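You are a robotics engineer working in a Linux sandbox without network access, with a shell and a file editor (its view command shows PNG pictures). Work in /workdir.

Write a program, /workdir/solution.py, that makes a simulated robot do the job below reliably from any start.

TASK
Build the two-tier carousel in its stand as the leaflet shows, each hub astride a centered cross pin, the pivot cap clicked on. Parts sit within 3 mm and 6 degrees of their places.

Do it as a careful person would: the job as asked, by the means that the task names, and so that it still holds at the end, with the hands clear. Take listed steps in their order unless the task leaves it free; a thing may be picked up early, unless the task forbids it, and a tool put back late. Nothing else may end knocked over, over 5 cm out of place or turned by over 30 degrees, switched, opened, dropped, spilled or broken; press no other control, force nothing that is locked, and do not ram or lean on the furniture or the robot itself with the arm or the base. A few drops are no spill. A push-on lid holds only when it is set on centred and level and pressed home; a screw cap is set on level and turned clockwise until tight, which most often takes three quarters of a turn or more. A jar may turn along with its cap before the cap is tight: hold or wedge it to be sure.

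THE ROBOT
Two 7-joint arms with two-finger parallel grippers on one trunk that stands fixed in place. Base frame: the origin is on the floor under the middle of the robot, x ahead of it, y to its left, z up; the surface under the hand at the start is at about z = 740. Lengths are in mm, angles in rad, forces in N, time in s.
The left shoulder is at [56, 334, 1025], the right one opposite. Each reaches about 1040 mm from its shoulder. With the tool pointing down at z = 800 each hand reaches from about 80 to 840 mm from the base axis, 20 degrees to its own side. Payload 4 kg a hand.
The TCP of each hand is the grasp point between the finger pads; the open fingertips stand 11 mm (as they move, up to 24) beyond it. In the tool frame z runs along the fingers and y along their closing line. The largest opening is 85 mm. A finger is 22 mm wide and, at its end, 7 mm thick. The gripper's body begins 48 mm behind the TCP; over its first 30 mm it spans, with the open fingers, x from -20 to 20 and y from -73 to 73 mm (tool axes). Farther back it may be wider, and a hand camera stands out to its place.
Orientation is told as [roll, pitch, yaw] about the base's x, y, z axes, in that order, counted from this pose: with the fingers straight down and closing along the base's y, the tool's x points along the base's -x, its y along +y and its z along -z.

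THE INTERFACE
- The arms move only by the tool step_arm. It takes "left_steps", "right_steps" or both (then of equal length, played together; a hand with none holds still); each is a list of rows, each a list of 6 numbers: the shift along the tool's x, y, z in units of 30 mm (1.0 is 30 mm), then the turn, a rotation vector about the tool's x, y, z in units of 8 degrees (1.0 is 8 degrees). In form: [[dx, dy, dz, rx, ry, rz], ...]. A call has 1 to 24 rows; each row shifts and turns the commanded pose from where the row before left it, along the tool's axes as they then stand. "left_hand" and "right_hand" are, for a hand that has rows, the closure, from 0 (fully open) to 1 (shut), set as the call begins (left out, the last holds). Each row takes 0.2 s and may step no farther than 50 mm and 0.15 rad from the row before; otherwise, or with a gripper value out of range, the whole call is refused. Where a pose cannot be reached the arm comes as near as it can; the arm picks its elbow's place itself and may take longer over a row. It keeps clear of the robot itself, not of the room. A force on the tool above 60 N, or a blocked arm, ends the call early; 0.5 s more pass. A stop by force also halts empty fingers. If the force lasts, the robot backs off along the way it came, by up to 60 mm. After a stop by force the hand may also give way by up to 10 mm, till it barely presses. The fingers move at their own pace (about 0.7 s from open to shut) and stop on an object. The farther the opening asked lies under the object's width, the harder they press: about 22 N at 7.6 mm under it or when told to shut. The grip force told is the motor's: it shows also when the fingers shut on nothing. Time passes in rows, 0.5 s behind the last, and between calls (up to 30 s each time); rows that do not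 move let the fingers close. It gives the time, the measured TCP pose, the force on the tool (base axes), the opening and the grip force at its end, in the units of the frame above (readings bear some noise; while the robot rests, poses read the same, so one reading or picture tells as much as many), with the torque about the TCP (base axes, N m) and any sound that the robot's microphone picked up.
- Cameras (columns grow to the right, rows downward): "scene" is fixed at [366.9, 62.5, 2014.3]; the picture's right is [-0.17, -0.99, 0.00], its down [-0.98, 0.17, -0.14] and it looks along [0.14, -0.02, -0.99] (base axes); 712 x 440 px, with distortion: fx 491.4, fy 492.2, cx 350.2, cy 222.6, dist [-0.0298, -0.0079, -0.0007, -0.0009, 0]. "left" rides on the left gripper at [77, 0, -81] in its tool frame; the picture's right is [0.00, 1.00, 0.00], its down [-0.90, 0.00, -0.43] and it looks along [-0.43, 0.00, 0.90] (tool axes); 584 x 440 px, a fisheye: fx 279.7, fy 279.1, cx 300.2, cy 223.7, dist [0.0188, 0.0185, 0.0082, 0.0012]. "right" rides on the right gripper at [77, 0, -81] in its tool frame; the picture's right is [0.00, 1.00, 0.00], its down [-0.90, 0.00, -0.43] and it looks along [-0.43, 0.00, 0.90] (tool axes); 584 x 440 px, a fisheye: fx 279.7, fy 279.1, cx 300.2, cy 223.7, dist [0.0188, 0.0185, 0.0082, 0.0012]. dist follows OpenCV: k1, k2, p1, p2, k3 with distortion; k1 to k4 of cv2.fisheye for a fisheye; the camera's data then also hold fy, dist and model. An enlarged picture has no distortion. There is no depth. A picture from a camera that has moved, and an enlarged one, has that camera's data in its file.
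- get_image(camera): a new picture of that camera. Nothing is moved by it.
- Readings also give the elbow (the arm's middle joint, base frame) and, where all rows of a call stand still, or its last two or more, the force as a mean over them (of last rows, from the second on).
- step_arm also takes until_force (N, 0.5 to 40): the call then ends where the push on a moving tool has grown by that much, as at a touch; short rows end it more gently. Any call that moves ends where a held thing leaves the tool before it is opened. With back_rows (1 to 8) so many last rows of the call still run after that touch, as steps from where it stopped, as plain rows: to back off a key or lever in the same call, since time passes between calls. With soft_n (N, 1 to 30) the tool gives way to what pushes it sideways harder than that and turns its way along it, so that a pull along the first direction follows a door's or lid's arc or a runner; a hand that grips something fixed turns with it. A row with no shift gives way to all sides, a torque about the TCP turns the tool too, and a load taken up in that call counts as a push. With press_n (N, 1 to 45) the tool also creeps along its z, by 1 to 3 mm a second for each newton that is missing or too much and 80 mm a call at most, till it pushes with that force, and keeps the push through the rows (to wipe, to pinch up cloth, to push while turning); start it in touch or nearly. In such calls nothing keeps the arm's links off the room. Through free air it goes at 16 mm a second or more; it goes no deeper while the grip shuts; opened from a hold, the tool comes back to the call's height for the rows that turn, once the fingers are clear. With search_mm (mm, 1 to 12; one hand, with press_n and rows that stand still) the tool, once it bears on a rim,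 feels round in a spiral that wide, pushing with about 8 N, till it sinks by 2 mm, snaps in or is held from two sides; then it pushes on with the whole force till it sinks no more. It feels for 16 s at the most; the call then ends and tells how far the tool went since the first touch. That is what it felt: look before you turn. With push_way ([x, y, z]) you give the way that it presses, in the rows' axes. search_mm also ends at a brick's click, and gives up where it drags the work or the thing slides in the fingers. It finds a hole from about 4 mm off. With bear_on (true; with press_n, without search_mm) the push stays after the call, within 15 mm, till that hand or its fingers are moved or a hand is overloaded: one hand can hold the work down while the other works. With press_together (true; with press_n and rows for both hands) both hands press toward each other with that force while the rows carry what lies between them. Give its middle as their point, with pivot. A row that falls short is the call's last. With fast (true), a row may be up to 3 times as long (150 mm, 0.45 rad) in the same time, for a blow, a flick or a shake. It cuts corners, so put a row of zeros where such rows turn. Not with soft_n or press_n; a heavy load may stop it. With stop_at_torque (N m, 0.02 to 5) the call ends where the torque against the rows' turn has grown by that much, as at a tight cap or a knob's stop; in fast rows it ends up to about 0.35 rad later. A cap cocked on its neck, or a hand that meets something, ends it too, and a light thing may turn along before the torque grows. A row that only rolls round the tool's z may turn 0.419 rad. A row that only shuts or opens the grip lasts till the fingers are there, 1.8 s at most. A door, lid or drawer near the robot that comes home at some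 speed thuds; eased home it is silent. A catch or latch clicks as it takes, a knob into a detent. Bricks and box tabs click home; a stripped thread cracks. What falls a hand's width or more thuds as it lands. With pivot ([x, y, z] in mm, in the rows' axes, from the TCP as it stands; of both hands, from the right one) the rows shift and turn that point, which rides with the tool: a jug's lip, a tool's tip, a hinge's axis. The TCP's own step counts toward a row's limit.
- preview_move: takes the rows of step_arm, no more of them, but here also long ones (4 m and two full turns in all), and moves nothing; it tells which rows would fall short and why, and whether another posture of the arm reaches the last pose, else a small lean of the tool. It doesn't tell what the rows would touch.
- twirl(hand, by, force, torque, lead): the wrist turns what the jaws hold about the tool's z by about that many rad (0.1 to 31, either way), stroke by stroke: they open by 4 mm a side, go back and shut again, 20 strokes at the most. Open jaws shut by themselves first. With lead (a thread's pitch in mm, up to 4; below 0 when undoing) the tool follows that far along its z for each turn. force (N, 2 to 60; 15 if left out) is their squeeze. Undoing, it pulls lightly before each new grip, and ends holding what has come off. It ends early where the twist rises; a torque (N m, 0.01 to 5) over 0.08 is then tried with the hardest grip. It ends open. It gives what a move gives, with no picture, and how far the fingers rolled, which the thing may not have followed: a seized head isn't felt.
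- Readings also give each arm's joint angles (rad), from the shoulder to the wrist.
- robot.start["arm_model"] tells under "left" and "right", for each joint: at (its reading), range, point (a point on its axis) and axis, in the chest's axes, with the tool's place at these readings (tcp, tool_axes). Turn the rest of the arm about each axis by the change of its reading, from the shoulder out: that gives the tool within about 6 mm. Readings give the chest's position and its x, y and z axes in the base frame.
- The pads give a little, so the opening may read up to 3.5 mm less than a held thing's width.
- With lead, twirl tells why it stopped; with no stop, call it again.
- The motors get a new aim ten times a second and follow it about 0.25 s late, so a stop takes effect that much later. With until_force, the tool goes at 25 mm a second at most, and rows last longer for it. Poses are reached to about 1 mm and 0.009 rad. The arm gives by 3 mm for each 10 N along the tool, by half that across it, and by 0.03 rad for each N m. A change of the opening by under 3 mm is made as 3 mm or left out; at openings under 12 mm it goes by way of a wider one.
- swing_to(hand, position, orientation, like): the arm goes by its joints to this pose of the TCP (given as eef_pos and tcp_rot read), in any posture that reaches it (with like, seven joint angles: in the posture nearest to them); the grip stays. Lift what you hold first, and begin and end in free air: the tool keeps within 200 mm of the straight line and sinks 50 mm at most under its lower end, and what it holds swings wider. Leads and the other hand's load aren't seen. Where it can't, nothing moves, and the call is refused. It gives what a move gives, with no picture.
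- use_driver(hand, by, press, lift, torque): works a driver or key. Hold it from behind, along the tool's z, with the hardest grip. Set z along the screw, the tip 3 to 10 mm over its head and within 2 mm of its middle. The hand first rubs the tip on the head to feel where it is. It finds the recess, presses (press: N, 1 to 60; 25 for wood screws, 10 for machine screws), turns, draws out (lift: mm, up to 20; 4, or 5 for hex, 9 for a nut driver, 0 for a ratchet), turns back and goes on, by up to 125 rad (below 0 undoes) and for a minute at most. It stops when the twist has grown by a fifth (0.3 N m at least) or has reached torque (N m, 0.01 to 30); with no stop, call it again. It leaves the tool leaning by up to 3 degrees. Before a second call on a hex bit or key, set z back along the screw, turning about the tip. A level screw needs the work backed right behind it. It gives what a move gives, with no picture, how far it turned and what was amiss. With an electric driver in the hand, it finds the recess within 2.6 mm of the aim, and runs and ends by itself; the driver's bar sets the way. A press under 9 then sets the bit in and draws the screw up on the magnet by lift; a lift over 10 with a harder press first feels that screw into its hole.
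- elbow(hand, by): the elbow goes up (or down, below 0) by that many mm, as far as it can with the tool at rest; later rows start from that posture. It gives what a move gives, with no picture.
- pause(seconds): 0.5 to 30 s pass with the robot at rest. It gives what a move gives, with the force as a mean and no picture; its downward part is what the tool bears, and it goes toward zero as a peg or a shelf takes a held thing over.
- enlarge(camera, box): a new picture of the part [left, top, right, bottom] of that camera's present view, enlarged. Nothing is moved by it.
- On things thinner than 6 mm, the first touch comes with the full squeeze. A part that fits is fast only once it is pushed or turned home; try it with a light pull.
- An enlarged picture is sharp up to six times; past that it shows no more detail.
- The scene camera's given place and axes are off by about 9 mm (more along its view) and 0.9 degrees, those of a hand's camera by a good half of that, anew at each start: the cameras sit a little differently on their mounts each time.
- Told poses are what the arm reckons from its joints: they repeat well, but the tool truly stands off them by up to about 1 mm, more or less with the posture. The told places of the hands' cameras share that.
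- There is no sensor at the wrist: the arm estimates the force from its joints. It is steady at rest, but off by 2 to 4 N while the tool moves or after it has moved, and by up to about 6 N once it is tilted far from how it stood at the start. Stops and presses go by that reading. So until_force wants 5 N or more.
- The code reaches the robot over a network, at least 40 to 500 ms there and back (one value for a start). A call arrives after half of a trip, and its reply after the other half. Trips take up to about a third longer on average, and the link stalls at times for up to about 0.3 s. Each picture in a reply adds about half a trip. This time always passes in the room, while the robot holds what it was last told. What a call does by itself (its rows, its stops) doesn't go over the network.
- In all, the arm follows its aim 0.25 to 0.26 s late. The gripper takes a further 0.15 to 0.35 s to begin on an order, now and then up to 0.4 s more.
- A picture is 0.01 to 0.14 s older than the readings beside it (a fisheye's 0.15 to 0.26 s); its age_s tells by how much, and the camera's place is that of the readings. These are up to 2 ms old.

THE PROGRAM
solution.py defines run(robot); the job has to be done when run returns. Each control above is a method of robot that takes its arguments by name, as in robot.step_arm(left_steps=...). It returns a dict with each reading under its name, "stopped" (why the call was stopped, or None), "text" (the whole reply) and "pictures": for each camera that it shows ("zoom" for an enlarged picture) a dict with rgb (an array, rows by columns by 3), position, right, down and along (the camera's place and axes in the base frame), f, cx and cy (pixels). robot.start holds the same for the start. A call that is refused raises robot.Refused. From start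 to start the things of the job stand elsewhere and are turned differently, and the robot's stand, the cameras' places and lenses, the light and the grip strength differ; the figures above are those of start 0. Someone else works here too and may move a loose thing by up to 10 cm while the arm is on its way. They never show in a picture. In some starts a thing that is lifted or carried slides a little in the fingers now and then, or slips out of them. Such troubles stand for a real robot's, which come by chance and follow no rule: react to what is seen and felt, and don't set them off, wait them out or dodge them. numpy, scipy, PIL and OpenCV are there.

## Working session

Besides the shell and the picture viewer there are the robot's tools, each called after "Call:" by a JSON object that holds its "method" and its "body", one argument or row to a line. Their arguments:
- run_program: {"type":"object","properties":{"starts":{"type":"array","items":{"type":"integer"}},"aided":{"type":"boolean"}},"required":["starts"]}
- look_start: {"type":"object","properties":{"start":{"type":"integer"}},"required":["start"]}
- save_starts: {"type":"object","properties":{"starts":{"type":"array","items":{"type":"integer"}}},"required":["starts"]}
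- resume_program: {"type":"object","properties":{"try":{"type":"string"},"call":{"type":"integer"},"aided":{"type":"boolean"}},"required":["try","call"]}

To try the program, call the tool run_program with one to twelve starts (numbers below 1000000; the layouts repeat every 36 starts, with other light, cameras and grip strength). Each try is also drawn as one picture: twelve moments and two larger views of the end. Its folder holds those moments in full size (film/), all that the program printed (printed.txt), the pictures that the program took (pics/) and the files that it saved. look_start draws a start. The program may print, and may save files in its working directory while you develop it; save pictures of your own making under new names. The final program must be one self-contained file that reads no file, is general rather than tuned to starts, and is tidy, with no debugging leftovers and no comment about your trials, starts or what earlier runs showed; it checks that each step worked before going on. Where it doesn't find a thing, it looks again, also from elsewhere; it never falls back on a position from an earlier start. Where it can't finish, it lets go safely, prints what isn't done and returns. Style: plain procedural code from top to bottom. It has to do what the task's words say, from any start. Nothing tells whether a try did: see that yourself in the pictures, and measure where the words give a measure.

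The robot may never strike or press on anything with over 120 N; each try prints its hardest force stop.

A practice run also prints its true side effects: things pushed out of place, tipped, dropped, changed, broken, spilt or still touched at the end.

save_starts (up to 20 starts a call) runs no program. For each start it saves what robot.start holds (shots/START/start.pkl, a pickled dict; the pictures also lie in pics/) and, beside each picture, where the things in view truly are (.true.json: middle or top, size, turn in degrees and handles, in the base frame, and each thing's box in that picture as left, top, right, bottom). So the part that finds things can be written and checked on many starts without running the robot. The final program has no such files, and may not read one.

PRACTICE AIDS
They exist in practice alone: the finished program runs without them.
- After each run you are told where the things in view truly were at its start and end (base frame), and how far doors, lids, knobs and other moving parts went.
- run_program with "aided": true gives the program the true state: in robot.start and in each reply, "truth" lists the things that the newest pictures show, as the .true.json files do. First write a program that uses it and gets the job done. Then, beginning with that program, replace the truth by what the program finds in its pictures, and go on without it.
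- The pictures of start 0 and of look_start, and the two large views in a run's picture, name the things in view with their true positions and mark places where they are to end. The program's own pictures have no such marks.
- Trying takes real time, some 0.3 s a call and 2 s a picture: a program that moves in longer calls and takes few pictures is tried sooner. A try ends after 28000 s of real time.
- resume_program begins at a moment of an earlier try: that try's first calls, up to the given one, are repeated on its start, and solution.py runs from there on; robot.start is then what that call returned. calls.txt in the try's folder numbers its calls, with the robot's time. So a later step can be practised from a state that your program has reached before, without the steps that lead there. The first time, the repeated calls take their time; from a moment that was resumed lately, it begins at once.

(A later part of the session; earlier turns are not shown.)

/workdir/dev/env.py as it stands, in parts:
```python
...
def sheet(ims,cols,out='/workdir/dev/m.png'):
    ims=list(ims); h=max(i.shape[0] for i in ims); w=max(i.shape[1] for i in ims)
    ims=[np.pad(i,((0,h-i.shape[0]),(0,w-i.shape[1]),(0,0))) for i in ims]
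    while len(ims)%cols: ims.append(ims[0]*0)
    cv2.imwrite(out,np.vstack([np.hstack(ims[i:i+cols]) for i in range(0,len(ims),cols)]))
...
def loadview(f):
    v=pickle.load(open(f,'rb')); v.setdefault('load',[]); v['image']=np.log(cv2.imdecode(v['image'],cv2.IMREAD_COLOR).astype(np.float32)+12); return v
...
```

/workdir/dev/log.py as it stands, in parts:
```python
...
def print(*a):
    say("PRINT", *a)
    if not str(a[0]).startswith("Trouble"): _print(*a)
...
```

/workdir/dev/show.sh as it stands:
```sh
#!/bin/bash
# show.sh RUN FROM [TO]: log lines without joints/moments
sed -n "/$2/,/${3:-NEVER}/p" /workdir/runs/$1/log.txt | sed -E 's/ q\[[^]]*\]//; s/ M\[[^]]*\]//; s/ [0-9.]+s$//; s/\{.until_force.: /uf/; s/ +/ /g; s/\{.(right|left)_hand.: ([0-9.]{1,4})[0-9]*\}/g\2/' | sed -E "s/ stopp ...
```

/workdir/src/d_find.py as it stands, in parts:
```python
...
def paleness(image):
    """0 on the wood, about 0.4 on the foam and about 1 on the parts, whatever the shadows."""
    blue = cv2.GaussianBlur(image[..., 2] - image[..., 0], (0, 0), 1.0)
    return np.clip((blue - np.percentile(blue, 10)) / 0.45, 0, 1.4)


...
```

View /workdir/dev/m.png

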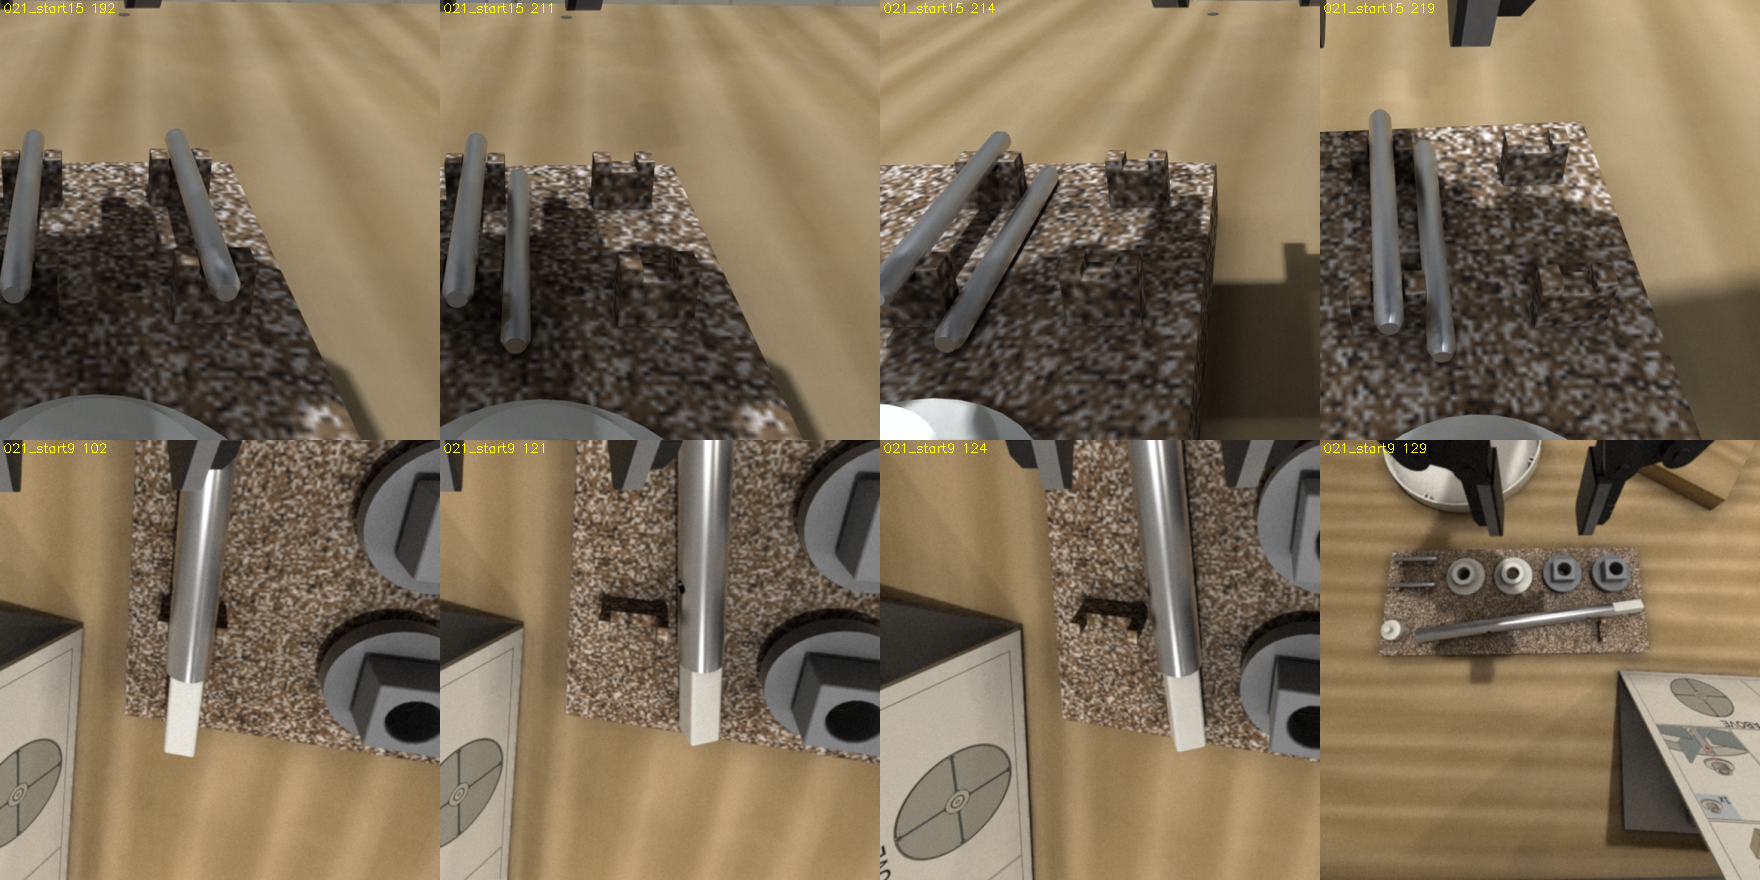

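```bash
cd /workdir && grep -n -i -e "slip" -e "left the tool" runs/01[5-9]_*/log.txt runs/02*/log.txt | grep -v PRINT | cut -c1-260; ls runs/019_start1 | grep -v -e '^[vf][0-9]' | head -30; ls runs/019_start1/film
```

```text
runs/018_start10/log.txt:311:  #306 t450 step_ l n4  p[490.9, 277.1, 847.8] F[0.5, 1.2, -2.8] M[0.34, -0.07, -0.19] w52.4 q[0.58 0.8  0.06 1.64 0.62 1.2  0.66] stopped in row 4 (left hand): the held thing left the tool; the commanded pose is now the measured o
runs/019_start1/log.txt:905:  #742 t1176 SLIP in step_arm the partition 4 slipped out of the fingers [423.84  -4.76 908.39] rpy [  0.1    0.52 -29.77] stopped in row 7 (left hand): the held thing left the tool; the commanded pose is now the measured one
runs/019_start1/log.txt:906:TROUBLE in withdraw the partition 4 slipped out of the fingers
runs/019_start9/log.txt:169:  #171 t281 SLIP in step_arm the pin 1 slipped out of the fingers [ 560.79 -619.78  799.47] rpy [90.   -0.09  0.24] stopped in row 7 (right hand): the held thing left the tool; the commanded pose is now the measured one
runs/019_start9/log.txt:170:TROUBLE in fetch the pin 1 slipped out of the fingers
runs/021_start4/log.txt:102:  #114 t202 SLIP in step_arm the pole slipped out of the fingers [ 821.62 -222.68  807.17] rpy [90.09 -0.55  3.04] stopped in row 7 (right hand): the held thing left the tool; the commanded pose is now the measured one
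runs/021_start4/log.txt:103:TROUBLE in fetch the pole slipped out of the fingers
runs/021_start4/log.txt:379:  #286 t479 SLIP in step_arm the hub 1 slipped out of the fingers [ 737.08 -226.77  785.44] rpy [-0.   -0.13  3.16] stopped in row 7 (right hand): the held thing left the tool; the commanded pose is now the measured one
runs/021_start4/log.txt:380:TROUBLE in fetch the hub 1 slipped out of the fingers
runs/021_start4/log.txt:437:  #333 t544 SLIP in step_arm the hub 1 slipped out of the fingers [ 745.4  -199.65  841.5 ] rpy [-0.17  0.17  1.37] stopped in row 4 (right hand): the held thing left the tool; the commanded pose is now the measured one
runs/021_start4/log.txt:438:TROUBLE in fetch the hub 1 slipped out of the fingers
runs/021_start4/log.txt:1150:  #870 t1372 SLIP in step_arm the hub 2 slipped out of the fingers [ 740.62 -300.25  801.32] rpy [ 0.   -0.23  3.32] stopped in row 2 (right hand): the held thing left the tool; the commanded pose is now the measured one
runs/021_start4/log.txt:1151:TROUBLE in fetch the hub 2 slipped out of the fingers
calls.txt
film
film.png
log.txt
pics
printed.txt
s_hub1.pkl
s_hub1_held.pkl
s_partition1.pkl
s_partition1_held.pkl
s_partition2.pkl
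s_partition2_held.pkl
s_partition3.pkl
s_partition3_held.pkl
s_partition4_held.pkl
s_pin1.pkl
s_pin1_held.pkl
s_pole.pkl
s_pole_held.pkl
s_survey.pkl
s_tray1.pkl
s_tray1_held.pkl
s_trouble1.pkl
s_trouble10.pkl
s_trouble11.pkl
s_trouble12.pkl
s_trouble13.pkl
s_trouble14.pkl
s_trouble15.pkl
s_trouble16.pkl
00_0s.png
01_50s.png
02_98s.png
03_139s.png
04_222s.png
05_350s.png
06_539s.png
07_704s.png
08_870s.png
09_1020s.png
10_1261s.png
11_1525s.png
```

```bash
cd /workdir && dev/show.sh 019_start1 "#725 " "#745 " | cut -c1-170; echo; dev/show.sh 021_start4 "#113 " "#135 " | grep -v "fit[0-9]* pole.*s=0.[0-3]" | cut -c1-170;  echo; dev/show.sh 021_start4 "#285 " "#360 " | cut -c1-170; python3 - <<'E'
import cv2,glob,numpy as np
ims=[cv2.imread(sorted(glob.glob(f'/workdir/runs/{r}/film/*.png'))[-1]) for r in ('018_start10','019_start1','019_start9')]
print([i.shape for i in ims]); cv2.imwrite('/workdir/dev/m.png',np.hstack(ims))
E
```

```text
 #725 t1155 step_ l n10 uf10} p[397.8, 10.7, 953.8] F[2.3, -0.6, -1.3] w20.8 
 #726 t1156 step_ l n2 p[383.0, -15.7, 953.6] F[2.8, 0.0, 0.0] w20.8 
 #729 t1159 step_ l n3 p[412.9, 36.8, 953.8] F[1.7, -1.7, -0.3] w20.8 
 #732 t1162 step_ l n2 p[397.7, 10.2, 954.0] F[4.2, -0.5, -1.2] w20.8 
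 fit152 tray v[728, 731] s=0.48 d=[ 0.05 -0.6 -0.11 0.47 0.07 0.13] [491.79 -43.56 846.66] rpy [ -0.35 0.04 -119.67]
 fit153 partition v[728, 731] s=0.65 d=[ 0.26 -0.11 -4.42 -0.66 0.63 -0.35] [422.89 -4.75 871.45] rpy [ -0.69 0.89 -30. ]
 fit154 partition v[728, 731] s=0.46 d=[ -5.3 1.93 -11.47 -0.98 -0.03 -0.16] [419.34 -0.11 886.71] rpy [ -0.93 0.32 -29.82]
RESULT partition 4 4.49 [ 0.17 -0.36 -4.49 -0.73 0.55 -0.33]
>> regrasp left partition 4
 #733 t1165 step_ l n10 uf8} p[414.9, 0.7, 909.5] F[3.0, -1.5, 2.0] w20.8 
 #734 t1166 step_ l n2 uf8} p[416.9, -0.9, 905.0] F[1.7, -0.1, 1.0] w20.8 
 #736 t1168 step_ l n1 p[417.6, -1.4, 903.6] F[1.2, -0.3, 0.9] w20.8 
 #738 t1171 step_ l n1 g1.0 p[417.6, -1.3, 903.8] F[1.1, -0.1, 0.8] w4.8 
>> feed left
 #739 t1172 step_ l n3 uf7} p[417.4, -1.6, 907.9] F[2.0, 0.0, -1.5] w4.8 
 fit155 partition INHAND v[741] s=0.30 d=[-0. 0.11 0. -0. 0. -0.03] [-9.58 0.11 31.63] rpy [179.99 -28.65 0.03]
TROUBLE in feed the partition 4 is not seen in the hand
SNAPSHOT trouble10 call 741
>> recover partition 4
>> withdraw left
 #742 t1176 SLIP in step_arm the partition 4 slipped out of the fingers [423.84 -4.76 908.39] rpy [ 0.1 0.52 -29.77] stopped in row 7 (left hand): the held thing left the
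TROUBLE in withdraw the partition 4 slipped out of the fingers
SNAPSHOT trouble11 call 742
>> recover partition 4
>> refind_stand
 #743 t1180 swing l n0 p[300.2, 520.1, 1080.2] F[1.2, -0.9, -1.8] w0.0 
 #744 t1184 swing r n0 p[491.7, -99.0, 1121.2] F[-0.3, -0.7, 1.3] w50.4 

 #113 t199 step_ r n1 g0.89 p[819.3, -313.3, 797.9] F[2.0, -1.3, 2.9] w18.9 
 #114 t202 SLIP in step_arm the pole slipped out of the fingers [ 821.62 -222.68 807.17] rpy [90.09 -0.55 3.04] stopped in row 7 (right hand): the held thing left the too
TROUBLE in fetch the pole slipped out of the fingers
SNAPSHOT trouble1 call 114
PRINT Trouble: the pole slipped out of the fingers.
>> recover
>> fetch pole
>> hover pole
 #115 t205 step_ r n1 g0.54 p[819.2, -312.8, 823.6] F[0.7, -1.7, 1.7] w39.3 
 #116 t206 swing r n0 p[819.3, -312.9, 852.4] F[1.6, -1.7, 2.5] w39.3 
 #117 t208 step_ r n2 p[846.9, -313.3, 865.2] F[2.3, -1.5, 1.9] w39.3 
 #120 t212 step_ r n3 p[792.0, -314.9, 840.6] F[2.9, -0.9, 1.5] w39.3 
 #123 t216 step_ r n2 p[819.8, -314.5, 853.5] F[2.2, -1.7, 1.2] w39.3 
 fit4 pole v[119, 122] s=0.48 d=[ 0.61 0.13 0.38 -0.01 -0.73 -0.41] [ 822.11 -223.07 781.67] rpy [90.01 -1.4 2.67]
 fit5 pole v[119, 122] s=0.40 d=[ 0.46 0.18 0.31 -0.11 -0.67 -0.24] [ 821.91 -223.03 781.57] rpy [89.01 84.6 1.86]
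 fit10 pole v[119, 122] s=0.49 d=[ 0.61 0.11 0.43 0.71 -15.27 -0.43] [ 822.1 -223.09 781.71] rpy [89.99 -1.64 2.66]
 fit11 pole v[119, 122] s=0.48 d=[ 0.61 0.13 0.38 -0.01 -0.73 -0.41] [ 822.11 -223.07 781.67] rpy [90.01 -1.4 2.67]
 fit12 pole v[119, 122] s=0.41 d=[ 0.86 0.02 0.72 0.3 1.59 -0.67] [ 822.43 -223.18 782.11] rpy [ 90.44 -13.43 2.3 ]
 fit17 pole v[119, 122] s=0.40 d=[ 0.45 0.03 0.56 0.18 -0.29 -0.19] [ 821.89 -223.18 781.9 ] rpy [ 93.99 -86.91 -1.09]
 #124 t223 step_ r n5 uf7} p[818.8, -313.6, 827.2] F[2.8, -0.1, 2.2] w39.3 
 fit21 pole v[126] s=0.52 d=[-0.16 -0.01 0.03 -0. 0. 0.04] [ 821.93 -223.08 781.7 ] rpy [90.01 -1.4 2.71]
 #127 t227 step_ r n8 uf8} p[818.6, -313.8, 797.6] F[1.3, -0.7, 2.2] w39.3 
 fit22 pole v[129] s=0.51 d=[-0.13 0.18 0.18 0. -0. 0.03] [ 821.8 -222.9 781.87] rpy [90.01 -1.4 2.74]
 #130 t230 step_ r n1 g0.89 p[818.7, -313.7, 797.6] F[1.2, -1.6, 3.1] w18.9 
 #131 t233 step_ r n7 uf15} p[819.0, -313.9, 823.1] F[2.5, -2.1, -0.3] w18.9 
 #132 t234 step_ r n1 p[818.7, -313.6, 825.9] F[3.0, -2.2, -0.5] w18.9 
 #133 t236 step_ r n5 g0.73 p[818.8, -313.9, 850.8] F[1.4, -1.2, 1.2] w22.8 
DROP pole from 27
TROUBLE in fetch the pole was dropped
SNAPSHOT trouble2 call 133
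PRINT Trouble: the pole was dropped.
>> recover
>> fetch pole
>> hover pole
 #134 t239 step_ r n1 g0.54 p[818.8, -314.0, 850.1] F[1.2, -1.1, 1.0] w38.8 
 #135 t240 swing r n0 p[819.2, -312.8, 852.8] F[1.3, -1.0, 1.4] w38.8 

 #285 t477 step_ r n1 g0.76 p[737.0, -234.4, 802.7] F[0.0, -3.5, 1.3] w29.9 
 #286 t479 SLIP in step_arm the hub 1 slipped out of the fingers [ 737.08 -226.77 785.44] rpy [-0. -0.13 3.16] stopped in row 7 (right hand): the held thing left the tool
TROUBLE in fetch the hub 1 slipped out of the fingers
SNAPSHOT trouble4 call 286
PRINT Trouble: the hub 1 slipped out of the fingers.
>> recover
>> fetch hub 1
>> hover hub 1
 #287 t481 step_ r n1 g0.41 p[737.3, -234.2, 827.9] F[-0.3, -3.1, -0.4] w50.0 
 #288 t482 swing r n0 p[736.7, -234.1, 856.9] F[1.0, -2.1, 1.7] w50.0 
 #289 t484 step_ r n2 p[707.0, -236.4, 858.3] F[1.9, -2.2, 0.5] w50.0 
 #292 t488 step_ r n3 p[767.2, -233.3, 858.7] F[0.5, -3.1, 0.3] w50.0 
 #295 t492 step_ r n2 p[737.3, -233.6, 857.3] F[0.0, -3.0, 0.8] w50.0 
 fit98 hub v[291, 294] s=0.59 d=[ 0.14 4.53 -0.06 0.01 0.03 -3.37] [ 737.03 -222.4 760.08] rpy [ 0.05 0.01 -0.5 ]
 #296 t494 step_ r n6 uf7} p[736.9, -230.0, 832.7] F[-0.5, -1.6, 1.5] w50.0 
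 fit99 hub v[298] s=0.58 d=[-0.18 -0.01 -0.14 0.01 -0.02 -0.03] [ 736.85 -222.4 759.94] rpy [ 0.06 -0.01 -0.53]
 #299 t498 step_ r n8 uf8} p[737.4, -229.6, 801.6] F[1.5, -2.7, 2.1] w50.0 
 #301 t501 step_ r n1 p[736.6, -230.0, 802.2] F[2.1, -2.2, 1.8] w50.0 
 fit100 hub v[303] s=0.74 d=[ 0.01 0.03 0.22 -0. -0. 0. ] [ 736.86 -222.38 760.16] rpy [ 0.06 -0.01 -0.52]
 #304 t504 step_ r n1 g0.76 p[736.6, -230.0, 802.3] F[1.7, -2.3, 2.0] w29.9 
 #305 t507 step_ r n7 uf15} p[736.8, -229.9, 827.7] F[0.3, -2.9, 0.0] w29.9 
 #306 t508 step_ r n2 p[736.7, -229.5, 847.5] F[0.8, -1.8, -0.1] w29.9 
 #307 t510 step_ r n5 g0.60 p[736.7, -229.9, 871.9] F[1.5, -2.4, 1.4] w33.2 
DROP hub 1 from 44
TROUBLE in fetch the hub 1 was dropped
SNAPSHOT trouble5 call 307
PRINT Trouble: the hub 1 was dropped.
>> recover
>> fetch hub 1
>> hover hub 1
 #308 t511 step_ r n1 g0.41 p[736.6, -229.9, 871.4] F[1.5, -2.4, 1.3] w50.0 
 #309 t512 swing r n0 p[737.0, -230.0, 857.6] F[-0.4, -2.8, 1.3] w50.0 
 #310 t514 step_ r n2 p[706.6, -229.8, 857.3] F[0.3, -2.3, 0.4] w50.0 
 #313 t517 step_ r n3 p[766.7, -229.5, 856.8] F[-0.5, -2.5, -0.2] w50.0 
 #316 t520 step_ r n2 p[737.1, -229.9, 858.0] F[1.7, -2.0, 1.4] w50.0 
 fit101 hub v[312, 315] s=0.66 d=[ 7.43 22.83 -0.15 -0.01 -0.15 1.48] [ 744.34 -199.55 760.01] rpy [ 0.05 -0.17 0.96]
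>> hover hub 1
 #317 t522 swing r n0 p[744.5, -207.0, 857.1] F[1.2, -2.6, 1.1] w50.0 
 #318 t523 step_ r n2 p[714.6, -208.1, 857.8] F[0.9, -1.5, 1.9] w50.0 
 #321 t527 step_ r n3 p[774.4, -207.5, 858.0] F[0.7, -2.1, 1.0] w50.0 
 #324 t531 step_ r n2 p[745.2, -206.9, 857.1] F[0.3, -1.8, 1.6] w50.0 
 fit102 hub v[320, 323] s=0.60 d=[ 0.05 0.21 -0.04 -0.04 0.32 0.18] [ 744.29 -199.35 759.97] rpy [0.02 0.16 1.14]
 #325 t533 step_ r n6 uf7} p[744.6, -206.8, 832.2] F[0.9, -1.9, 1.2] w50.0 
 fit103 hub v[327] s=0.70 d=[-0.24 0.05 -0.01 0.02 -0.03 -0.01] [ 744.05 -199.3 759.96] rpy [0.04 0.13 1.13]
 #328 t537 step_ r n8 uf8} p[744.9, -206.7, 801.9] F[0.8, -2.4, 1.5] w50.0 
 fit104 hub v[330] s=0.65 d=[ 0.22 -0.02 0.37 -0.01 -0.01 0. ] [ 744.28 -199.32 760.33] rpy [0.02 0.12 1.13]
 #331 t541 step_ r n1 g0.76 p[744.9, -206.7, 802.0] F[1.4, -2.0, 2.0] w29.9 
 #332 t543 step_ r n7 uf15} p[745.1, -207.5, 827.5] F[0.4, -1.9, 0.1] w29.9 
 #333 t544 SLIP in step_arm the hub 1 slipped out of the fingers [ 745.4 -199.65 841.5 ] rpy [-0.17 0.17 1.37] stopped in row 4 (right hand): the held thing left the tool
TROUBLE in fetch the hub 1 slipped out of the fingers
SNAPSHOT trouble6 call 333
PRINT Trouble: the hub 1 slipped out of the fingers.
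>> recover
>> fetch hub 1
>> hover hub 1
 #334 t546 step_ r n1 g0.41 p[745.8, -207.1, 882.9] F[0.6, -2.3, 0.7] w50.0 
 #335 t548 swing r n0 p[745.3, -207.0, 858.1] F[0.1, -1.8, 0.8] w50.0 
 #336 t549 step_ r n2 p[714.8, -207.3, 857.7] F[0.3, -2.4, 0.5] w50.0 
 #339 t553 step_ r n3 p[774.7, -206.6, 858.8] F[1.2, -2.9, 0.8] w50.0 
 #342 t557 step_ r n2 p[744.3, -206.5, 857.1] F[0.5, -2.5, 1.1] w50.0 
 fit105 hub v[338, 341] s=0.67 d=[-3.21 13.98 -0.49 0.04 -0.19 -3.08] [ 741.13 -185.32 759.84] rpy [ 0.07 -0.07 -1.95]
>> hover hub 1
 #343 t559 swing r n0 p[740.9, -192.5, 857.9] F[0.0, -3.7, 0.8] w50.0 
 #344 t560 step_ r n2 p[710.7, -191.2, 856.9] F[0.6, -2.4, 0.1] w50.0 
 #347 t564 step_ r n3 p[770.8, -193.8, 857.6] F[0.9, -2.2, 0.7] w50.0 
 #350 t568 step_ r n2 p[741.5, -192.1, 856.9] F[0.3, -2.8, 1.0] w50.0 
 fit106 hub v[346, 349] s=0.63 d=[-0.04 0.26 0.12 0.32 0.12 -0.18] [ 741.05 -184.96 759.96] rpy [ 0.38 0.06 -2.13]
 #351 t570 step_ r n5 uf7} p[741.3, -192.5, 832.3] F[0.7, -1.7, 0.9] w50.0 
 fit107 hub v[353] s=0.69 d=[-0.04 -0. 0.04 -0. -0.01 -0.01] [ 741.01 -184.96 760. ] rpy [ 0.38 0.05 -2.14]
 #354 t574 step_ r n8 uf8} p[741.0, -192.0, 802.3] F[-0.2, -1.8, 1.4] w50.0 
 fit108 hub v[356] s=0.67 d=[-0.02 -0.01 0.16 -0.01 -0.01 -0. ] [ 741. -184.98 760.16] rpy [ 0.37 0.04 -2.14]
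 #357 t578 step_ r n1 g0.76 p[741.1, -192.1, 802.6] F[0.0, -1.7, 1.2] w29.9 
 #358 t580 step_ r n7 uf15} p[741.2, -192.0, 827.4] F[0.1, -2.4, -0.7] w29.9 
 #359 t581 step_ r n4 p[741.3, -191.9, 882.5] F[1.2, -2.1, 0.2] w29.9 
SNAPSHOT hub1_held call 359
>> present right
 #360 t584 swing r n0 p[514.8, -127.0, 1180.7] F[0.7, -2.6, -0.1] w29.9 
[(400, 640, 3), (400, 640, 3), (400, 640, 3)]
```

View /workdir/dev/m.png

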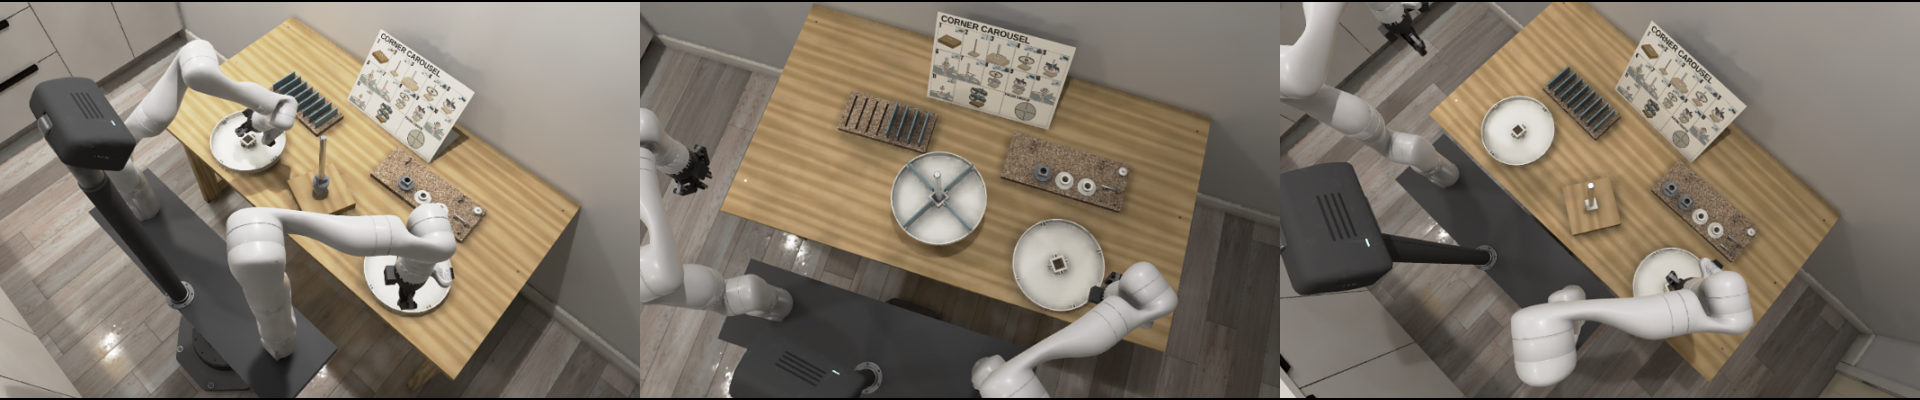

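```bash
cd /workdir && python3 - <<'E'
exec(open('/workdir/dev/env.py').read())
ims=[]
for run,ids in (('021_start15',(230,211,214,219)),('021_start9',(129,121,124,102))):
    for i in ids:
        v=loadview(f'/workdir/runs/{run}/v{i:04d}.pkl')
        im=v['image']; blue=cv2.GaussianBlur(im[...,2]-im[...,0],(0,0),1.0); print(run,i,im.shape,np.percentile(blue,[2,10,50,90,98]).round(2))
        p=paleness(im); ims.append(cv2.resize(cv2.applyColorMap((p/1.4*255).astype(np.uint8),cv2.COLORMAP_TURBO)[::-1,::-1],(440,440)))
sheet(ims,4)
import collections
D=collections.defaultdict(list)
for f in glob.glob('/workdir/runs/019*/log.txt')+glob.glob('/workdir/runs/021*/log.txt'):
    ctx=None; up=False; k=0
    for l in open(f):
        if l.startswith('====='): up=False
        if l.startswith('TROUBLE'): up=True
        if l.startswith('>>'): ctx=l.split()[1]; k=0
        m=re.match(r'\s+fit\d+ (\w+)( INHAND)? v\[([^\]]*)\] s=([\d.]+)',l)
        if m and not up:
            c='fetch' if ctx in('hover','fetch') else ctx
            if c=='misfit':
                k+=1
                if k>2: continue
            D[(m[1],c,'inhand' if m[2] else '',m[3].count(',')+1)].append(float(m[4]))
for k in sorted(D): print(k,len(D[k]),np.percentile(D[k],[0,10,50,100]).round(2))
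E
```

```text
021_start15 230 (584, 584, 3) [-0.44 -0.41 -0.34 -0.02  0.03]
021_start15 211 (584, 584, 3) [-0.43 -0.4  -0.33 -0.1   0.01]
021_start15 214 (584, 584, 3) [-0.43 -0.4  -0.34 -0.09  0.03]
021_start15 219 (584, 584, 3) [-0.42 -0.4  -0.33 -0.09  0.01]
021_start9 129 (584, 584, 3) [-0.54 -0.51 -0.45 -0.13 -0.05]
021_start9 121 (584, 584, 3) [-0.51 -0.49 -0.35 -0.04  0.01]
021_start9 124 (584, 584, 3) [-0.52 -0.49 -0.31 -0.05  0.  ]
021_start9 102 (584, 584, 3) [-0.51 -0.49 -0.35 -0.04  0.01]
('cap', 'enter', 'inhand', 1) 4 [0.45 0.46 0.5  0.51]
('cap', 'feed', 'inhand', 1) 2 [0.47 0.48 0.52 0.58]
('cap', 'fetch', '', 1) 6 [0.54 0.55 0.6  0.67]
('cap', 'fetch', '', 2) 3 [0.55 0.55 0.57 0.59]
('cap', 'misfit', '', 2) 2 [0.64 0.64 0.64 0.65]
('collar', 'enter', 'inhand', 1) 8 [0.61 0.64 0.67 0.73]
('collar', 'feed', 'inhand', 1) 4 [0.63 0.64 0.68 0.72]
('collar', 'fetch', '', 1) 10 [0.7  0.72 0.74 0.77]
('collar', 'fetch', '', 2) 6 [0.18 0.42 0.68 0.71]
('collar', 'misfit', '', 2) 4 [0.51 0.56 0.7  0.72]
('hub', 'enter', 'inhand', 1) 32 [0.55 0.56 0.6  0.66]
('hub', 'feed', 'inhand', 1) 8 [0.52 0.55 0.58 0.62]
('hub', 'fetch', '', 1) 22 [0.59 0.6  0.64 0.72]
('hub', 'fetch', '', 2) 11 [0.53 0.57 0.59 0.66]
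('hub', 'misfit', '', 2) 8 [0.58 0.6  0.64 0.71]
('partition', 'enter', 'inhand', 1) 49 [0.19 0.29 0.47 0.75]
('partition', 'feed', 'inhand', 1) 41 [0.13 0.16 0.39 0.85]
('partition', 'fetch', '', 1) 64 [0.53 0.62 0.73 0.86]
('partition', 'fetch', '', 2) 32 [0.49 0.53 0.62 0.72]
('partition', 'misfit', '', 2) 34 [0.33 0.44 0.52 0.65]
('partition', 'present', 'inhand', 1) 11 [0.18 0.41 0.5  0.63]
('partition', 'witness', '', 1) 10 [0.42 0.44 0.46 0.56]
('pin', 'enter', 'inhand', 1) 17 [0.5  0.54 0.62 0.69]
('pin', 'feed', 'inhand', 1) 16 [0.56 0.58 0.62 0.67]
('pin', 'fetch', '', 1) 26 [0.61 0.62 0.65 0.72]
('pin', 'fetch', '', 2) 13 [0.54 0.58 0.6  0.65]
('pin', 'misfit', '', 2) 16 [0.48 0.52 0.6  0.68]
('pin', 'present', 'inhand', 1) 6 [0.57 0.58 0.63 0.67]
('pin', 'witness', '', 1) 7 [0.16 0.23 0.34 0.44]
('pin', 'witness', 'inhand', 1) 5 [0.62 0.62 0.64 0.65]
('pole', 'enter', '', 1) 79 [0.   0.31 0.57 0.88]
('pole', 'enter', '', 2) 8 [0.47 0.48 0.56 0.65]
('pole', 'enter', 'inhand', 1) 16 [0.6  0.61 0.64 0.76]
('pole', 'feed', '', 1) 8 [0.44 0.5  0.57 0.73]
('pole', 'feed', '', 2) 22 [0.38 0.41 0.48 0.69]
('pole', 'feed', 'inhand', 1) 7 [0.56 0.56 0.6  0.71]
('pole', 'fetch', '', 1) 22 [0.44 0.47 0.5  0.55]
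('pole', 'fetch', '', 2) 11 [0.43 0.43 0.5  0.57]
('pole', 'misfit', '', 2) 45 [0.   0.43 0.6  0.72]
('pole', 'present', '', 2) 6 [0.44 0.47 0.56 0.63]
('pole', 'witness', '', 1) 5 [0.41 0.41 0.5  0.57]
('socket', 'enter', '', 1) 16 [0.55 0.59 0.61 0.65]
('socket', 'feed', '', 2) 7 [0.55 0.56 0.6  0.65]
('socket', 'misfit', '', 2) 7 [0.53 0.53 0.55 0.59]
('tray', 'enter', '', 1) 45 [0.28 0.37 0.45 0.64]
('tray', 'enter', 'inhand', 1) 34 [0.48 0.49 0.54 0.69]
('tray', 'feed', '', 1) 13 [0.36 0.37 0.39 0.51]
('tray', 'feed', '', 2) 26 [0.41 0.43 0.48 0.57]
('tray', 'feed', 'inhand', 1) 8 [0.45 0.47 0.53 0.65]
('tray', 'fetch', '', 1) 22 [0.46 0.5  0.56 0.69]
('tray', 'fetch', '', 2) 11 [0.44 0.46 0.53 0.61]
('tray', 'misfit', '', 2) 42 [0.34 0.35 0.45 0.58]
('tray', 'present', '', 2) 10 [0.45 0.46 0.48 0.55]
```

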